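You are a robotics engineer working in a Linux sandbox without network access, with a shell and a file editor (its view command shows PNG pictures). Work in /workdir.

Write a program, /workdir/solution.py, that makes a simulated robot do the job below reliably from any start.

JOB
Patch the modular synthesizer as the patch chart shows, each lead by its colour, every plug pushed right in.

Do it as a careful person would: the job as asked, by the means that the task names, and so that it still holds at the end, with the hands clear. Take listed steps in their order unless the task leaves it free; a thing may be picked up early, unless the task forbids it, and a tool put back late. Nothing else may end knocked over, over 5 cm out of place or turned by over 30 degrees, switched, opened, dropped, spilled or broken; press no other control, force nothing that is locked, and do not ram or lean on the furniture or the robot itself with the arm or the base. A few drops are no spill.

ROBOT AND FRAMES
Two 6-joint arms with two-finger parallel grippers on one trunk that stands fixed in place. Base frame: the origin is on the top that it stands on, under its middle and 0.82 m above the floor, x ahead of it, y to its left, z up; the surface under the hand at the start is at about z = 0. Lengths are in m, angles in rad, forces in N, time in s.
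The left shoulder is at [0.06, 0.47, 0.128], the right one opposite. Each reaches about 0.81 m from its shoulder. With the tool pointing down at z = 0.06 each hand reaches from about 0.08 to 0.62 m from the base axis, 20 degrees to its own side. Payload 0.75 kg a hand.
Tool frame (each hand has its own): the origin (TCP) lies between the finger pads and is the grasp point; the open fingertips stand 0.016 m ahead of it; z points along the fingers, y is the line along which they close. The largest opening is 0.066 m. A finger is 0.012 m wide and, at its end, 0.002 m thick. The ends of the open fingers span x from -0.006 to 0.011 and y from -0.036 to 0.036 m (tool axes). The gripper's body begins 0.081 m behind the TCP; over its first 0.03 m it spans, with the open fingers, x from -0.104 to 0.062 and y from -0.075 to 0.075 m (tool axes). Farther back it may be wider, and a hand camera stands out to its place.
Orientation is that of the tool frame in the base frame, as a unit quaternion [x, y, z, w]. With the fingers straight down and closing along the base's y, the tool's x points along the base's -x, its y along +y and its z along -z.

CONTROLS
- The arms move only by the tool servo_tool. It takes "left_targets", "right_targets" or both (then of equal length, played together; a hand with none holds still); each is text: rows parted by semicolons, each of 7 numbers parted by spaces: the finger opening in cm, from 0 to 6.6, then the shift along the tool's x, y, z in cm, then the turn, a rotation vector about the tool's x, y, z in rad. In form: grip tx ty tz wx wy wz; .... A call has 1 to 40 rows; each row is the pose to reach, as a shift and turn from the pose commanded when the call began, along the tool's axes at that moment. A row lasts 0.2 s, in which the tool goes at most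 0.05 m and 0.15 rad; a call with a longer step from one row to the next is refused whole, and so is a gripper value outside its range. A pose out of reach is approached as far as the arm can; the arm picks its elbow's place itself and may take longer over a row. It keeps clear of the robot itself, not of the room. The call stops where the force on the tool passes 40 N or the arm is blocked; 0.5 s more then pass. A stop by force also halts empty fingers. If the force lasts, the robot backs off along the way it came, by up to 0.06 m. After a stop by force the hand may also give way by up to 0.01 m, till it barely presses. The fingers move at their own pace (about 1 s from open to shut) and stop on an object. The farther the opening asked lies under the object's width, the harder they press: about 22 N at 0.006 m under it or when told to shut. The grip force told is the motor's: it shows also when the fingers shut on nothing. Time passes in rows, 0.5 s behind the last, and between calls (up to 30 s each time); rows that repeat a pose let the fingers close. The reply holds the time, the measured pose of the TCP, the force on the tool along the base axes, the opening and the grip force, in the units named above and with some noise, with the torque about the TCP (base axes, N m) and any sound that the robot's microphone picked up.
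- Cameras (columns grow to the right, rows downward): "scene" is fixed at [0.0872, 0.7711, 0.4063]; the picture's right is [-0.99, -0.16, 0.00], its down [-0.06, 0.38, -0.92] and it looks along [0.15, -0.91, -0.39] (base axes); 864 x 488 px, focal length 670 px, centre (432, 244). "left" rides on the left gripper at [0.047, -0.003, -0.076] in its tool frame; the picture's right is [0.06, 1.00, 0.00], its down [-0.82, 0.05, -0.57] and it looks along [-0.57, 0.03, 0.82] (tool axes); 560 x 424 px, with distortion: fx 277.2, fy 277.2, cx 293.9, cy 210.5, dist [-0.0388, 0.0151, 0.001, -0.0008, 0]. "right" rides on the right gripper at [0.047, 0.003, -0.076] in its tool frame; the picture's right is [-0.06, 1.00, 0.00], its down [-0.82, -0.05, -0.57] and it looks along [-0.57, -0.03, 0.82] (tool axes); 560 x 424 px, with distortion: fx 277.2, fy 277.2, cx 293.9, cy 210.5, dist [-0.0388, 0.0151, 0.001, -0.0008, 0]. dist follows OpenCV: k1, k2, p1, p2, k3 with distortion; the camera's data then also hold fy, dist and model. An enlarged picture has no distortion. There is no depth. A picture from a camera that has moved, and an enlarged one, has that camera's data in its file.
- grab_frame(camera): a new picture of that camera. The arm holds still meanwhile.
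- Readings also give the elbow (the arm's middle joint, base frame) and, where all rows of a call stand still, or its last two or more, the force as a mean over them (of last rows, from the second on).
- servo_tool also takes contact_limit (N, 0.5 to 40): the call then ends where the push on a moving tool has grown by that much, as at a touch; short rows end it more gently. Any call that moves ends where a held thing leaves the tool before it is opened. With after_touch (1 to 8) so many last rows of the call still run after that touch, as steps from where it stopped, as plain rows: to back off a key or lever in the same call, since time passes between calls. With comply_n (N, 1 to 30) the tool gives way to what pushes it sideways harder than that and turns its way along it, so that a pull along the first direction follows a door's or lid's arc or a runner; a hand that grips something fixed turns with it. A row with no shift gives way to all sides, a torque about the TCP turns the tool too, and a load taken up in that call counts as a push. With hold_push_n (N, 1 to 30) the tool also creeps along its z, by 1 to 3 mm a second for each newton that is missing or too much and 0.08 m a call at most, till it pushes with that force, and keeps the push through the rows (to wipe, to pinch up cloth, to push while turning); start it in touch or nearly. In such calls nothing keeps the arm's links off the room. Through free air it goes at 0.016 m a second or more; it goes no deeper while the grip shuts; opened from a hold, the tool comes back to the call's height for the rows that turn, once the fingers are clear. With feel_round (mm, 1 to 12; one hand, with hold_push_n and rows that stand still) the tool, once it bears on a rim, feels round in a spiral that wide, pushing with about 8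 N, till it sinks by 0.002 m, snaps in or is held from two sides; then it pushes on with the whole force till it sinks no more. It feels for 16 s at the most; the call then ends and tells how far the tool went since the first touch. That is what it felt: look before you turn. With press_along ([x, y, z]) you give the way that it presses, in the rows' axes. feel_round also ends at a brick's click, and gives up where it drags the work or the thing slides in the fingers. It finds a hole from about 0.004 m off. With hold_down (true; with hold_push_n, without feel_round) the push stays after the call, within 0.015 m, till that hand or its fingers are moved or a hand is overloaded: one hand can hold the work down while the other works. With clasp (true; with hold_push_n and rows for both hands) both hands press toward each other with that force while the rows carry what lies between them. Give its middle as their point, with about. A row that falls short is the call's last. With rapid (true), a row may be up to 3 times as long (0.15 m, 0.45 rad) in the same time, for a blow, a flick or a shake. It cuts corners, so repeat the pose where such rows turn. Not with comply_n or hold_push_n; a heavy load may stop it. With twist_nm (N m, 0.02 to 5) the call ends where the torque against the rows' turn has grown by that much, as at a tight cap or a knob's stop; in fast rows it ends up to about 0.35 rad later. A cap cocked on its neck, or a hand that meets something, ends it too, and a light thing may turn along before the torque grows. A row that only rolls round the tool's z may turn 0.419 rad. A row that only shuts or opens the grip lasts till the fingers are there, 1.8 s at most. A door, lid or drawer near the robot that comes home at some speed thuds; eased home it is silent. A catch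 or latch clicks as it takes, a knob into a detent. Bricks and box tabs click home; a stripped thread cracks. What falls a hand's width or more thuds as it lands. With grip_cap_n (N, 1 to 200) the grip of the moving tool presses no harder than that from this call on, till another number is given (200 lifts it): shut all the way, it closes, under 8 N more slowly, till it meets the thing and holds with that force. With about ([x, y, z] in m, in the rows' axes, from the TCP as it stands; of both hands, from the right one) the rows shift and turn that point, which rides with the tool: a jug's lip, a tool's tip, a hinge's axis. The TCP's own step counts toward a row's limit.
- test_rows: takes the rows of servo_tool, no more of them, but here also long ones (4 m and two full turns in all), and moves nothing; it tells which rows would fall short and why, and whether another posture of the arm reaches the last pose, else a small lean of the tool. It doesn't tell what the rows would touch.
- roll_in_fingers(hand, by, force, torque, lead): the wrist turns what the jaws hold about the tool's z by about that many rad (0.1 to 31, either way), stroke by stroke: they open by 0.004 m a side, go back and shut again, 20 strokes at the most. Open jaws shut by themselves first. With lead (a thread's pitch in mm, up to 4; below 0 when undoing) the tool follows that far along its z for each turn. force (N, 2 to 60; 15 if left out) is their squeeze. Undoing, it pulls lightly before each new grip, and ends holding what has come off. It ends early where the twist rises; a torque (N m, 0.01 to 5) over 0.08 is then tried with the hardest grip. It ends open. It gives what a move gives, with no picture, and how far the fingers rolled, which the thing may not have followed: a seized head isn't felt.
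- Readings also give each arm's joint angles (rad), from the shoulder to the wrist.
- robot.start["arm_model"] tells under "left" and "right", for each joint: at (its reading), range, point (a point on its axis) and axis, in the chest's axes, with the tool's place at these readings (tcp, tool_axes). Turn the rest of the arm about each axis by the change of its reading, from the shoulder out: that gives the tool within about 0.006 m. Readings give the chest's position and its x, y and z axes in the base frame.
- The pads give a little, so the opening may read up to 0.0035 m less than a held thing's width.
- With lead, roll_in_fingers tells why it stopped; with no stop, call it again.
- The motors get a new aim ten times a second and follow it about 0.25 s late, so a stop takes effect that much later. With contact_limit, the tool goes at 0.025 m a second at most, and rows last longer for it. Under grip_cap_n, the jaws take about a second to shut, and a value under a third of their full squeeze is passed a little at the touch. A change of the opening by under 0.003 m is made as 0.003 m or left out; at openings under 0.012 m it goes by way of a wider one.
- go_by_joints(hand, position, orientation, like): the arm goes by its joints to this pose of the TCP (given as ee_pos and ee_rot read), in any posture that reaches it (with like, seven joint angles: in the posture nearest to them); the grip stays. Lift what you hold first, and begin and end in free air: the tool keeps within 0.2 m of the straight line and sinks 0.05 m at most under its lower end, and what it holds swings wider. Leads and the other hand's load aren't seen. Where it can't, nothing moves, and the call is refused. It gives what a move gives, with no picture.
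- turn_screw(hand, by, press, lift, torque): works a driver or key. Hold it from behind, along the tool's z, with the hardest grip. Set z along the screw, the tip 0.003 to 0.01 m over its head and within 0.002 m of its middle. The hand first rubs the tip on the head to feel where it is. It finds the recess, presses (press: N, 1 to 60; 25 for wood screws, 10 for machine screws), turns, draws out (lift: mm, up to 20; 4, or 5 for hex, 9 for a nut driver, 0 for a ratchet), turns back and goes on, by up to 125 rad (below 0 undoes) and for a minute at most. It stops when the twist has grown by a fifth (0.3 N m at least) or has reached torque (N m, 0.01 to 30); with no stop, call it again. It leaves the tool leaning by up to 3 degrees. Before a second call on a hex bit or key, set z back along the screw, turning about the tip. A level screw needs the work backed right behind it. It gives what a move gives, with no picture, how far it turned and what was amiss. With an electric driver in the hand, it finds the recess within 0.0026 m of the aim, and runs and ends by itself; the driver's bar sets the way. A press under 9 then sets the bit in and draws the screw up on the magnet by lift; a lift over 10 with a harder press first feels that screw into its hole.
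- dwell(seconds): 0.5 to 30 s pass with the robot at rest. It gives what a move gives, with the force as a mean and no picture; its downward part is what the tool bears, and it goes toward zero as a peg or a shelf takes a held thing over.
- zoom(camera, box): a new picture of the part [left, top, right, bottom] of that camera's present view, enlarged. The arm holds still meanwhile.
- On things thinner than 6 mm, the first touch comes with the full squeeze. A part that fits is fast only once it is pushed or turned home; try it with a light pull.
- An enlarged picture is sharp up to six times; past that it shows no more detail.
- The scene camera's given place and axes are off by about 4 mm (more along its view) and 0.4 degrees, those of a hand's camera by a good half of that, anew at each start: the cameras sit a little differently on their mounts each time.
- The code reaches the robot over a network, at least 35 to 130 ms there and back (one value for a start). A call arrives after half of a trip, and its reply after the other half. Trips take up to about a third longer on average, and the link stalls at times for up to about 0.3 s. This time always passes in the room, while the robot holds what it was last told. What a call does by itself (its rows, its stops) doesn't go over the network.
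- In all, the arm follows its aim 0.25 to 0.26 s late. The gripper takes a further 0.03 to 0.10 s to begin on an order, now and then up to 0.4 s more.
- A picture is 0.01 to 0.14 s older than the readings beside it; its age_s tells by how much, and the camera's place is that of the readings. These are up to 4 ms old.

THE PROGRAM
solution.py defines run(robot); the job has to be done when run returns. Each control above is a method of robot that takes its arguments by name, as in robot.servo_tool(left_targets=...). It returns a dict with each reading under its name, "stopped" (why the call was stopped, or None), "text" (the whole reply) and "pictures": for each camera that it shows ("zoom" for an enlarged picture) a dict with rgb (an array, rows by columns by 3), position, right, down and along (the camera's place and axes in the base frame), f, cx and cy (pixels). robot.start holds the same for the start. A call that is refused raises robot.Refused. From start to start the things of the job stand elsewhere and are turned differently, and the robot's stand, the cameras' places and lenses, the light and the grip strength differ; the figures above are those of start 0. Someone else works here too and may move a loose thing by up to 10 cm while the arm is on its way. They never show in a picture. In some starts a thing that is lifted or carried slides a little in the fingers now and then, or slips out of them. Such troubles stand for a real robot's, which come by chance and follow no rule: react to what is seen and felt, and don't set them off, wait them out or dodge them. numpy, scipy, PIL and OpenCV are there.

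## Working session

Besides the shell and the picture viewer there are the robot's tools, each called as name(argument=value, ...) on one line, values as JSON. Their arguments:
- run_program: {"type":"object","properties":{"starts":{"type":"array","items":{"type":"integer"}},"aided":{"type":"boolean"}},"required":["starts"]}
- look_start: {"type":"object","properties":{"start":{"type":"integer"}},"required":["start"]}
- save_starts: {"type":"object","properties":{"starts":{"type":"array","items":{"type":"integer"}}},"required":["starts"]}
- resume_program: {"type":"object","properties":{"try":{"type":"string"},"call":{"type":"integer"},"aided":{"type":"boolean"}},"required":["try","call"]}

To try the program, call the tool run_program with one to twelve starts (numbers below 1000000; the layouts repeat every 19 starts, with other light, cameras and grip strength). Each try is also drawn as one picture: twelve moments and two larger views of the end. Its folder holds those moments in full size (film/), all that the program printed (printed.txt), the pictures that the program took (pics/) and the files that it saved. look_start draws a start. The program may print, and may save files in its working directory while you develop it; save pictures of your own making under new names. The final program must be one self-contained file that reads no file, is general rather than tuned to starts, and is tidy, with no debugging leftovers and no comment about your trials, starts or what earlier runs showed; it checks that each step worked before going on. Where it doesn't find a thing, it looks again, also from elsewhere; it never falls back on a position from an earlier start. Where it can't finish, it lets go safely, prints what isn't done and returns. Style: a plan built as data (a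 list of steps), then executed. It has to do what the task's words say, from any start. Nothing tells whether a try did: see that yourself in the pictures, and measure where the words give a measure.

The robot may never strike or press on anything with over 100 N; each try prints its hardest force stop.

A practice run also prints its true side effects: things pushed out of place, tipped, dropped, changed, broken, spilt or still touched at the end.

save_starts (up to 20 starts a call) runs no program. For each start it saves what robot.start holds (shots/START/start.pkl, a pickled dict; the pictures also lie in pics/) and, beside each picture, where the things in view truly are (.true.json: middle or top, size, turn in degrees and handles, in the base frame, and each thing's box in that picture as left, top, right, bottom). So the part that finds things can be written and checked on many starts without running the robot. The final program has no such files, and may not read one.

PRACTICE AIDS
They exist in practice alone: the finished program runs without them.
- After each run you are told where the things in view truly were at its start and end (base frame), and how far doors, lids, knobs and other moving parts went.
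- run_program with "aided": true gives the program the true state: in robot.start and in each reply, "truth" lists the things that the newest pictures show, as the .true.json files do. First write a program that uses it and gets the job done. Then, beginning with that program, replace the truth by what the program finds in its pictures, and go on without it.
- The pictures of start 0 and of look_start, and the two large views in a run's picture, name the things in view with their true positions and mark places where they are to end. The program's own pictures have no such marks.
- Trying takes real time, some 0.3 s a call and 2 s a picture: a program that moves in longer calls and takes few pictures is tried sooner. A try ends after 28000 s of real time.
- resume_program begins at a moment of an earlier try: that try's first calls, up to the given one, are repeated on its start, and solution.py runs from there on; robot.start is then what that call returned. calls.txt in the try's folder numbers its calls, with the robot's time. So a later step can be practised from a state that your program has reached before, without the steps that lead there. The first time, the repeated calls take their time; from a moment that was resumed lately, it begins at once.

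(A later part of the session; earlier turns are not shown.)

run_program(starts=[35,32,28,21,27,33])

```text
start 35: the program ran to its end; ended at 2872 s after 1759 calls; force stops 0; side effects: none; picture: runs/041_start35/film.png
truly, at the start (base frame, m): red patch lead middle [0.21, 0.235, 0.01]; red plug middle [0.189, 0.141, 0.013], turned 94.0 degrees; red plug middle [0.233, 0.141, 0.013], turned 54.0 degrees; yellow patch lead middle [0.216, -0.362, 0.01]; yellow plug middle [0.193, -0.268, 0.013], turned 108.0 degrees; yellow plug middle [0.237, -0.268, 0.013], turned 131.0 degrees; blue patch lead middle [0.302, 0.236, 0.01]; blue plug middle [0.281, 0.142, 0.013], turned 149.0 degrees; blue plug middle [0.325, 0.142, 0.013], turned 47.0 degrees; green patch lead middle [0.308, -0.361, 0.01]; green plug middle [0.285, -0.267, 0.013], turned 94.0 degrees; green plug middle [0.329, -0.267, 0.013], turned 102.0 degrees; purple patch lead middle [0.394, 0.237, 0.01]; purple plug middle [0.373, 0.143, 0.013], turned 100.0 degrees; purple plug middle [0.417, 0.143, 0.013], turned 139.0 degrees; orange patch lead middle [0.4, -0.36, 0.01]
truly, at the end (base frame, m): red patch lead middle [0.343, 0.042, 0.078]; red plug middle [0.302, 0.057, 0.064], turned -124.0 degrees; red plug middle [0.303, 0.009, 0.064], turned 37.0 degrees; yellow patch lead middle [0.275, 0.027, 0.084]; yellow plug middle [0.268, 0.056, 0.064], turned 51.0 degrees; yellow plug middle [0.304, -0.039, 0.064], turned 23.0 degrees; blue patch lead middle [0.297, -0.01, 0.117]; blue plug middle [0.235, 0.007, 0.064], turned 62.0 degrees; blue plug middle [0.305, -0.087, 0.064], turned 73.0 degrees; green patch lead middle [0.303, -0.11, 0.116]; green plug middle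 [0.269, -0.04, 0.064], turned -17.0 degrees; green plug middle [0.272, -0.184, 0.064], turned 74.0 degrees; purple patch lead middle [0.324, -0.116, 0.106]; purple plug middle [0.271, -0.136, 0.064], turned 111.0 degrees; purple plug middle [0.271, -0.088, 0.064], turned -50.0 degrees; orange patch lead middle [0.304, -0.11, 0.112]
blue lead, jack (1, 2): the blue plug jams in jack (1, 2); trying again
purple lead, jack (4, 1): the purple plug had to be pulled free; trying again
undone []

start 32: the program ran to its end; ended at 2458 s after 1525 calls; force stops 0; side effects: none; picture: runs/041_start32/film.png
truly, at the start (base frame, m): red patch lead middle [0.255, 0.226, 0.01]; red plug middle [0.233, 0.132, 0.013], turned 94.0 degrees; red plug middle [0.277, 0.132, 0.013], turned 55.0 degrees; yellow patch lead middle [0.258, -0.371, 0.01]; yellow plug middle [0.235, -0.277, 0.013], turned 106.0 degrees; yellow plug middle [0.279, -0.277, 0.013], turned 130.0 degrees; blue patch lead middle [0.347, 0.226, 0.01]; blue plug middle [0.325, 0.132, 0.013], turned 149.0 degrees; blue plug middle [0.369, 0.133, 0.013], turned 48.0 degrees; green patch lead middle [0.35, -0.37, 0.01]; green plug middle [0.327, -0.277, 0.013], turned 96.0 degrees; green plug middle [0.371, -0.276, 0.013], turned 102.0 degrees; purple patch lead middle [0.438, 0.227, 0.01]; purple plug middle [0.417, 0.133, 0.013], turned 98.0 degrees; purple plug middle [0.461, 0.133, 0.013], turned 139.0 degrees; orange patch lead middle [0.442, -0.37, 0.01]
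truly, at the end (base frame, m): red patch lead middle [0.396, 0.033, 0.108]; red plug middle [0.347, 0.001, 0.064], turned 92.0 degrees; red plug middle [0.347, 0.049, 0.064], turned 167.0 degrees; yellow patch lead middle [0.369, 0.013, 0.117]; yellow plug middle [0.313, 0.048, 0.064], turned 25.0 degrees; yellow plug middle [0.347, -0.047, 0.064], turned 70.0 degrees; blue patch lead middle [0.344, -0.027, 0.113]; blue plug middle [0.347, -0.095, 0.064], turned -130.0 degrees; blue plug middle [0.279, 0.0, 0.064], turned 174.0 degrees; green patch lead middle [0.31, -0.134, 0.119]; green plug middle [0.313, -0.047, 0.064], turned 15.0 degrees; green plug middle [0.314, -0.191, 0.064], turned -139.0 degrees; purple patch lead middle [0.355, -0.125, 0.128]; purple plug middle [0.314, -0.144, 0.064], turned 136.0 degrees; purple plug middle [0.314, -0.096, 0.064], turned -49.0 degrees; orange patch lead middle [0.317, -0.171, 0.09]
undone []

start 28: the program ran to its end; ended at 3049 s after 1839 calls; force stops 0; side effects: none; picture: runs/041_start28/film.png
truly, at the start (base frame, m): red patch lead middle [0.199, 0.265, 0.01]; red plug middle [0.178, 0.17, 0.013], turned 97.0 degrees; red plug middle [0.222, 0.171, 0.013], turned 55.0 degrees; yellow patch lead middle [0.208, -0.332, 0.01]; yellow plug middle [0.184, -0.239, 0.013], turned 109.0 degrees; yellow plug middle [0.228, -0.238, 0.013], turned 129.0 degrees; blue patch lead middle [0.291, 0.266, 0.01]; blue plug middle [0.27, 0.172, 0.013], turned 149.0 degrees; blue plug middle [0.314, 0.172, 0.013], turned 48.0 degrees; green patch lead middle [0.299, -0.331, 0.01]; green plug middle [0.276, -0.237, 0.013], turned 95.0 degrees; green plug middle [0.32, -0.237, 0.013], turned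 101.0 degrees; purple patch lead middle [0.383, 0.267, 0.01]; purple plug middle [0.362, 0.173, 0.013], turned 100.0 degrees; purple plug middle [0.406, 0.174, 0.013], turned 141.0 degrees; orange patch lead middle [0.392, -0.329, 0.01]
truly, at the end (base frame, m): red patch lead middle [0.253, 0.113, 0.111]; red plug middle [0.27, 0.042, 0.064], turned -173.0 degrees; red plug middle [0.27, 0.09, 0.064], turned -128.0 degrees; yellow patch lead middle [0.254, 0.018, 0.079]; yellow plug middle [0.236, 0.089, 0.064], turned 178.0 degrees; yellow plug middle [0.272, -0.006, 0.064], turned 116.0 degrees; blue patch lead middle [0.267, -0.007, 0.092]; blue plug middle [0.272, -0.054, 0.064], turned 126.0 degrees; blue plug middle [0.203, 0.04, 0.064], turned -116.0 degrees; green patch lead middle [0.217, -0.057, 0.137]; green plug middle [0.238, -0.007, 0.064], turned 1.0 degrees; green plug middle [0.24, -0.151, 0.064], turned -92.0 degrees; purple patch lead middle [0.266, -0.041, 0.101]; purple plug middle [0.239, -0.103, 0.064], turned 38.0 degrees; purple plug middle [0.238, -0.055, 0.064], turned -150.0 degrees; orange patch lead middle [0.266, -0.079, 0.102]
yellow lead, jack (2, 0): the yellow plug jams in jack (2, 0); trying again
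yellow lead, jack (2, 0): the yellow plug is not seen to be home in jack (2, 0); trying again
green lead, jack (2, 1): the green plug is not seen to be home in jack (2, 1); trying again
undone []

start 21: the program ran to its end; ended at 5247 s after 2894 calls; force stops 0; side effects: none; picture: runs/041_start21/film.png
truly, at the start (base frame, m): red patch lead middle [0.21, 0.31, 0.01]; red plug middle [0.189, 0.216, 0.013], turned 96.0 degrees; red plug middle [0.233, 0.216, 0.013], turned 54.0 degrees; yellow patch lead middle [0.215, -0.287, 0.01]; yellow plug middle [0.192, -0.193, 0.013], turned 108.0 degrees; yellow plug middle [0.236, -0.193, 0.013], turned 129.0 degrees; blue patch lead middle [0.302, 0.311, 0.01]; blue plug middle [0.281, 0.217, 0.013], turned 150.0 degrees; blue plug middle [0.325, 0.217, 0.013], turned 47.0 degrees; green patch lead middle [0.307, -0.286, 0.01]; green plug middle [0.284, -0.192, 0.013], turned 95.0 degrees; green plug middle [0.328, -0.192, 0.013], turned 97.0 degrees; purple patch lead middle [0.394, 0.312, 0.01]; purple plug middle [0.373, 0.218, 0.013], turned 98.0 degrees; purple plug middle [0.417, 0.218, 0.013], turned 138.0 degrees; orange patch lead middle [0.399, -0.285, 0.01]
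truly, at the end (base frame, m): red patch lead middle [0.338, 0.11, 0.094]; red plug middle [0.336, 0.079, 0.064], turned 157.0 degrees; red plug middle [0.312, 0.12, 0.064], turned -15.0 degrees; yellow patch lead middle [0.355, 0.104, 0.097]; yellow plug middle [0.283, 0.103, 0.064], turned -59.0 degrees; yellow plug middle [0.36, 0.037, 0.064], turned 161.0 degrees; blue patch lead middle [0.367, 0.042, 0.111]; blue plug middle [0.384, -0.004, 0.064], turned 152.0 degrees; blue plug middle [0.277, 0.045, 0.064], turned -53.0 degrees; green patch lead middle [0.381, -0.004, 0.118]; green plug middle [0.331, 0.02, 0.064], turned 32.0 degrees; green plug middle [0.403, -0.105, 0.064], turned -179.0 degrees; purple patch lead middle [0.398, -0.016, 0.1]; purple plug middle [0.379, -0.063, 0.064], turned -127.0 degrees; purple plug middle [0.355, -0.022, 0.064], turned -169.0 degrees; orange patch lead middle [0.361, -0.096, 0.071]
yellow lead, jack (0, 1): the right hand finds no clear way; trying again
purple lead, jack (4, 1): the right hand has missed the cord; trying again
purple lead, jack (4, 1): the left hand can't reach jack (4, 1); trying again
purple lead, jack (4, 1): the left hand can't reach jack (4, 1); trying again
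purple lead, jack (4, 1): the left hand can't reach jack (4, 1); trying again
purple lead, jack (4, 1): the left hand can't reach jack (4, 1); trying again
purple lead, jack (4, 1): the plug has shifted in the fingers; trying again
purple lead, jack (4, 1): the purple plug jams in jack (4, 1); trying again
orange lead, jack (5, 0): the orange plug can't be made out in the right hand; trying again
orange lead, jack (5, 0): the left hand doesn't get to the plug; trying again
orange lead, jack (3, 2): no loose orange plug is to be seen; trying again
orange lead, jack (3, 2): no loose orange plug is to be seen; trying again
orange lead, jack (3, 2): no loose orange plug is to be seen; trying again
orange lead, jack (3, 2): the orange plug is not where it was seen; trying again
orange lead, jack (3, 2): no loose orange plug is to be seen; trying again
orange lead, jack (3, 2): no loose orange plug is to be seen; trying again
orange lead, jack (3, 2): the right hand was stopped: stopped in row 16 (right hand): the held thing left the tool; the commanded pose is now the measured one; trying again
orange lead, jack (3, 2): no loose orange plug is to be seen; trying again
orange lead, jack (3, 2): no loose orange plug is to be seen; trying again
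plug_in did not work out: the orange lead is not home in jack (3, 2)
blue lead: the right hand has missed the cord
undone []

start 27: the program ran to its end; ended at 3079 s after 1776 calls; force stops 0; side effects: none; picture: runs/041_start27/film.png
truly, at the start (base frame, m): red patch lead middle [0.253, 0.202, 0.01]; red plug middle [0.228, 0.109, 0.013], turned 91.0 degrees; red plug middle [0.272, 0.108, 0.013], turned 52.0 degrees; yellow patch lead middle [0.236, -0.394, 0.01]; yellow plug middle [0.217, -0.3, 0.013], turned 108.0 degrees; yellow plug middle [0.261, -0.301, 0.013], turned 128.0 degrees; blue patch lead middle [0.345, 0.199, 0.01]; blue plug middle [0.32, 0.106, 0.013], turned 148.0 degrees; blue plug middle [0.364, 0.105, 0.013], turned 43.0 degrees; green patch lead middle [0.328, -0.397, 0.01]; green plug middle [0.309, -0.303, 0.013], turned 91.0 degrees; green plug middle [0.353, -0.304, 0.013], turned 101.0 degrees; purple patch lead middle [0.437, 0.197, 0.01]; purple plug middle [0.412, 0.104, 0.013], turned 95.0 degrees; purple plug middle [0.456, 0.102, 0.013], turned 136.0 degrees; orange patch lead middle [0.42, -0.4, 0.01]
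truly, at the end (base frame, m): red patch lead middle [0.384, -0.007, 0.103]; red plug middle [0.334, 0.019, 0.064], turned -166.0 degrees; red plug middle [0.334, -0.029, 0.064], turned -74.0 degrees; yellow patch lead middle [0.361, -0.023, 0.112]; yellow plug middle [0.333, -0.076, 0.064], turned 83.0 degrees; yellow plug middle [0.301, 0.02, 0.064], turned -125.0 degrees; blue patch lead middle [0.315, -0.039, 0.118]; blue plug middle [0.333, -0.125, 0.064], turned -139.0 degrees; blue plug middle [0.266, -0.028, 0.064], turned 0.0 degrees; green patch lead middle [0.328, -0.144, 0.13]; green plug middle [0.299, -0.076, 0.064], turned -117.0 degrees; green plug middle [0.298, -0.22, 0.064], turned -4.0 degrees; purple patch lead middle [0.355, -0.155, 0.11]; purple plug middle [0.298, -0.172, 0.064], turned 70.0 degrees; purple plug middle [0.299, -0.124, 0.064], turned 158.0 degrees; orange patch lead middle [0.337, -0.155, 0.117]
red lead, jack (1, 0): the left hand has no plug in its fingers; trying again
yellow lead, jack (2, 0): the right hand finds no clear way; trying again
blue lead, jack (1, 2): the blue plug jams in jack (1, 2); trying again
blue lead, jack (1, 2): the plug has shifted in the fingers; trying again
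purple lead, jack (4, 1): the purple plug is not where it was seen; trying again
purple lead, jack (4, 1): no hand can take the purple plug; trying again
purple lead, jack (4, 1): the purple plug is not where it was seen; trying again
undone []

start 33: the program ran to its end; ended at 3949 s after 2166 calls; force stops 0; side effects: none; picture: runs/041_start33/film.png
truly, at the start (base frame, m): red patch lead middle [0.242, 0.236, 0.01]; red plug middle [0.222, 0.141, 0.013], turned 96.0 degrees; red plug middle [0.266, 0.142, 0.013], turned 55.0 degrees; yellow patch lead middle [0.253, -0.361, 0.01]; yellow plug middle [0.229, -0.268, 0.013], turned 109.0 degrees; yellow plug middle [0.273, -0.267, 0.013], turned 130.0 degrees; blue patch lead middle [0.334, 0.237, 0.01]; blue plug middle [0.314, 0.143, 0.013], turned 151.0 degrees; blue plug middle [0.358, 0.144, 0.013], turned 47.0 degrees; green patch lead middle [0.345, -0.359, 0.01]; green plug middle [0.321, -0.266, 0.013], turned 96.0 degrees; green plug middle [0.365, -0.265, 0.013], turned 98.0 degrees; purple patch lead middle [0.426, 0.239, 0.01]; purple plug middle [0.406, 0.145, 0.013], turned 99.0 degrees; purple plug middle [0.45, 0.146, 0.013], turned 139.0 degrees; orange patch lead middle [0.437, -0.358, 0.01]
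truly, at the end (base frame, m): red patch lead middle [0.387, 0.04, 0.111]; red plug middle [0.336, 0.059, 0.064], turned -161.0 degrees; red plug middle [0.337, 0.011, 0.064], turned -106.0 degrees; yellow patch lead middle [0.359, 0.019, 0.113]; yellow plug middle [0.302, 0.058, 0.064], turned 30.0 degrees; yellow plug middle [0.338, -0.037, 0.064], turned 6.0 degrees; blue patch lead middle [0.344, -0.029, 0.118]; blue plug middle [0.339, -0.085, 0.064], turned 60.0 degrees; blue plug middle [0.269, 0.01, 0.064], turned 157.0 degrees; green patch lead middle [0.345, -0.128, 0.117]; green plug middle [0.306, -0.182, 0.064], turned 16.0 degrees; green plug middle [0.304, -0.038, 0.064], turned -85.0 degrees; purple patch lead middle [0.352, -0.099, 0.113]; purple plug middle [0.306, -0.134, 0.064], turned -159.0 degrees; purple plug middle [0.305, -0.086, 0.064], turned 125.0 degrees; orange patch lead middle [0.303, -0.145, 0.151]
orange lead, jack (3, 2): the orange plug is not where it was seen; trying again
orange lead, jack (3, 2): no loose orange plug is to be seen; trying again
orange lead, jack (3, 2): the orange plug is not where it was seen; trying again
orange lead, jack (3, 2): no loose orange plug is to be seen; trying again
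orange lead, jack (3, 2): the orange plug is not where it was seen; trying again
orange lead, jack (3, 2): the orange plug is not where it was seen; trying again
orange lead, jack (3, 2): no loose orange plug is to be seen; trying again
orange lead, jack (3, 2): no loose orange plug is to be seen; trying again
orange lead, jack (3, 2): no loose orange plug is to be seen; trying again
plug_in did not work out: the orange lead is not home in jack (3, 2)
green lead, jack (2, 1): the left hand can't reach [ 0.41  -0.148  0.241]; trying again
undone []
```

```bash
cd /workdir; grep -E "place_panel|SAY|plug_in|dress|pull_free|lay_down|draw_out|cord width" runs/041_start21/log.txt | cut -c1-130 | awk '{k=$0; sub(/^\[[^]]*\]/,"",k); if(k!=p || k !~ /place_panel/) print; if (k ~ /place_panel/) p=k}' | head -120
```

```text
[75 116s] plug_in red (0,0)
[182 278s]  place_panel (True,[288.2,10.4, 4.4])
[182 278s] plug_in red (1,0)
[262 407s] dress red
[267 422s]  cord width left 0.0012 25.3 [244.1 126.8 76.9] [ 0.03 0.01 -1. ]
[268 423s]  cord width left 0.0027 3.6 [244.3 126.5 76.6] [ 0.03 0.01 -1. ]
[282 449s] plug_in yellow (2,0)
[369 589s] plug_in yellow (0,1)
[377 615s] SAY yellow lead,jack (0,1): the right hand finds no clear way; trying again
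[506 828s] dress yellow
[513 846s]  cord width left 0.002 25.0 [345.2 78.4 164.4] [ 0.31 0.17 -0.94]
[514 847s]  cord width left 0.0031 3.1 [345.9 79. 165. ] [ 0.31 0.17 -0.93]
[528 871s] plug_in blue (1,2)
[635 1046s] plug_in blue (3,0)
[783 1265s] dress blue
[790 1284s]  cord width right 0.0016 24.9 [219.6 -28.4 134.4] [ 0.14 0.25 -0.96]
[791 1285s]  cord width right 0.0031 3.2 [219.9 -28.7 134.2] [ 0.15 0.25 -0.96]
[807 1316s] plug_in purple (3,1)
[896 1451s] plug_in purple (4,1)
[903 1469s] pull_free purple
[923 1517s]  cord width right 0.0 19.2 [302.8 11.3 119.5] [-0.1  0.58 -0.81]
[924 1518s]  cord width right 0.0 19.3 [302.7 11.5 119.4] [-0.1  0.58 -0.81]
[926 1523s] SAY purple lead,jack (4,1): the right hand has missed the cord; trying again
[985 1629s] SAY purple lead,jack (4,1): the left hand can't reach jack (4,1); trying again
[988 1632s] SAY purple lead,jack (4,1): the left hand can't reach jack (4,1); trying again
[991 1635s] SAY purple lead,jack (4,1): the left hand can't reach jack (4,1); trying again
[994 1638s] SAY purple lead,jack (4,1): the left hand can't reach jack (4,1); trying again
[997 1641s] lay_down left purple
[1048 1733s] SAY purple lead,jack (4,1): the plug has shifted in the fingers; trying again
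[1146 1850s] draw_out right purple (4,1)
[1148 1854s] lay_down right purple
[1154 1864s] SAY purple lead,jack (4,1): the purple plug jams in jack (4,1); trying again
[1286 2072s]  place_panel (True,[286.9, 9.6, 6. ])
[1292 2084s] dress blue
[1298 2100s]  cord width left 0.002 25.1 [353.9 28.6 172.6] [-0.17 -0.28 -0.95]
[1299 2101s]  cord width left 0.0031 2.5 [353.9 28.5 172.6] [-0.16 -0.28 -0.94]
[1312 2126s] dress purple
[1318 2145s]  cord width left 0.0016 25.1 [285.7 23. 119. ] [ 0.31 -0.27 -0.91]
[1319 2146s]  cord width left 0.0031 3.0 [286.2 23.3 117.8] [ 0.31 -0.27 -0.91]
[1339 2186s] plug_in orange (5,0)
[1369 2242s] SAY orange lead,jack (5,0): the orange plug can't be made out in the right hand; trying again
[1411 2301s] SAY orange lead,jack (5,0): the left hand doesn't get to the plug; trying again
[1505 2470s] plug_in orange (3,2)
[1584 2639s] SAY orange lead,jack (3,2): no loose orange plug is to be seen; trying again
[1683 2858s] SAY orange lead,jack (3,2): no loose orange plug is to be seen; trying again
[1777 3066s] SAY orange lead,jack (3,2): no loose orange plug is to be seen; trying again
[1859 3255s] SAY orange lead,jack (3,2): the orange plug is not where it was seen; trying again
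[1959 3461s] SAY orange lead,jack (3,2): no loose orange plug is to be seen; trying again
[2057 3662s] SAY orange lead,jack (3,2): no loose orange plug is to be seen; trying again
[2105 3766s] pull_free orange
[2122 3798s]  cord width right 0.002 25.1 [ 297.6 -117.  131.7] [-0.35 -0.01 -0.93]
[2123 3799s]  cord width right 0.0031 2.9 [ 297.9 -117.  132.1] [-0.35 -0.01 -0.94]
[2125 3803s] SAY orange lead,jack (3,2): the right hand was stopped: stopped in row 16 (right hand): the held thing left the tool;
[2225 4002s] SAY orange lead,jack (3,2): no loose orange plug is to be seen; trying again
[2325 4213s] SAY orange lead,jack (3,2): no loose orange plug is to be seen; trying again
[2340 4245s] SAY plug_in did not work out: the orange lead is not home in jack (3,2)
[2355 4279s] dress blue
[2361 4300s]  cord width right 0.0 25.1 [288.2 50. 109.1] [-0.12 0.58 -0.81]
[2362 4300s]  cord width right 0.0 24.5 [288.1 50. 108.9] [-0.12 0.58 -0.81]
[2364 4305s] SAY blue lead: the right hand has missed the cord
[2382 4348s] plug_in green (5,1)
[2495 4548s] plug_in green (2,1)
[2589 4698s]  place_panel (True,[358.4, 7.2,522.4])
[2678 4875s] plug_in orange (3,2)
[2820 5120s] plug_in green (5,1)
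```

View /workdir/runs/041_start21/film.png

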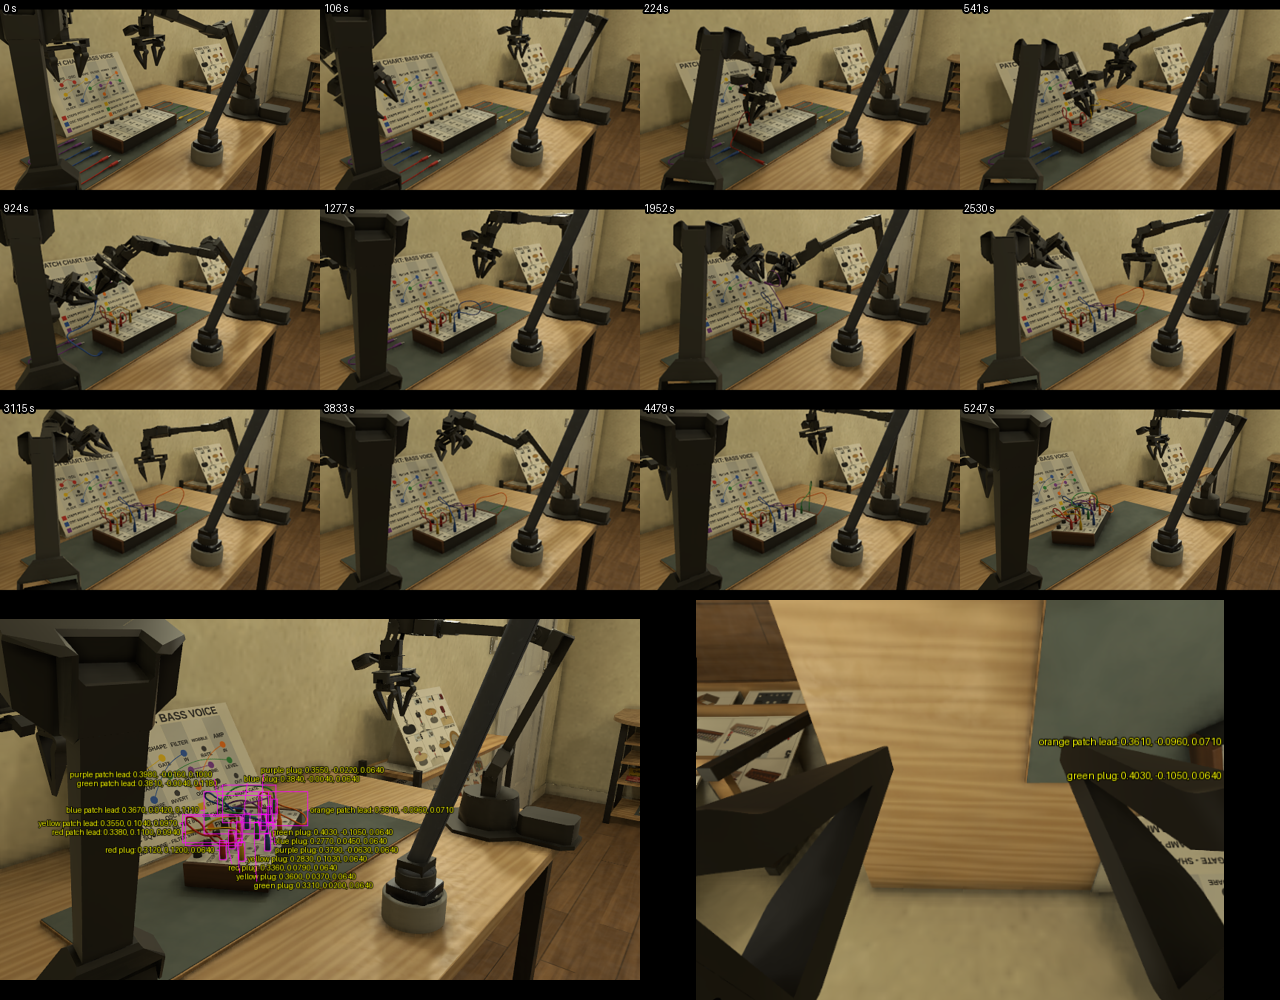

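```bash
cd /workdir; ls; wc -l src/*.py; ls runs | tail -20; cat dev/build.sh
```

```text
dev
pics
runs
shots
solution.py
src
src_021
src_025
src_027
src_033
src_036
src_041
start0
tmp
   441 src/a_base.py
   276 src/b_panel.py
    60 src/c_solids.py
   234 src/d_plug.py
    72 src/d_plug2.py
    74 src/e_chart.py
   451 src/f_room.py
   805 src/g_job.py
  2413 total
033_start8
034_start15
034_start16
034_start17
034_start18
035_start15
036_start19
036_start20
036_start23
036_start29
037_start23
038_start23
039_start23
040_start23
041_start21
041_start27
041_start28
041_start32
041_start33
041_start35
#!/bin/bash
# usage: build.sh STEPS [RESUME] 
cd /workdir; (cat src/*.py dev/wrap.py; echo "STEPS=${1:-99}; RESUME='${2}'; SCENE=${SCENE:-1}") > solution.py; python3 -c "import ast;ast.parse(open('solution.py').read())"
```

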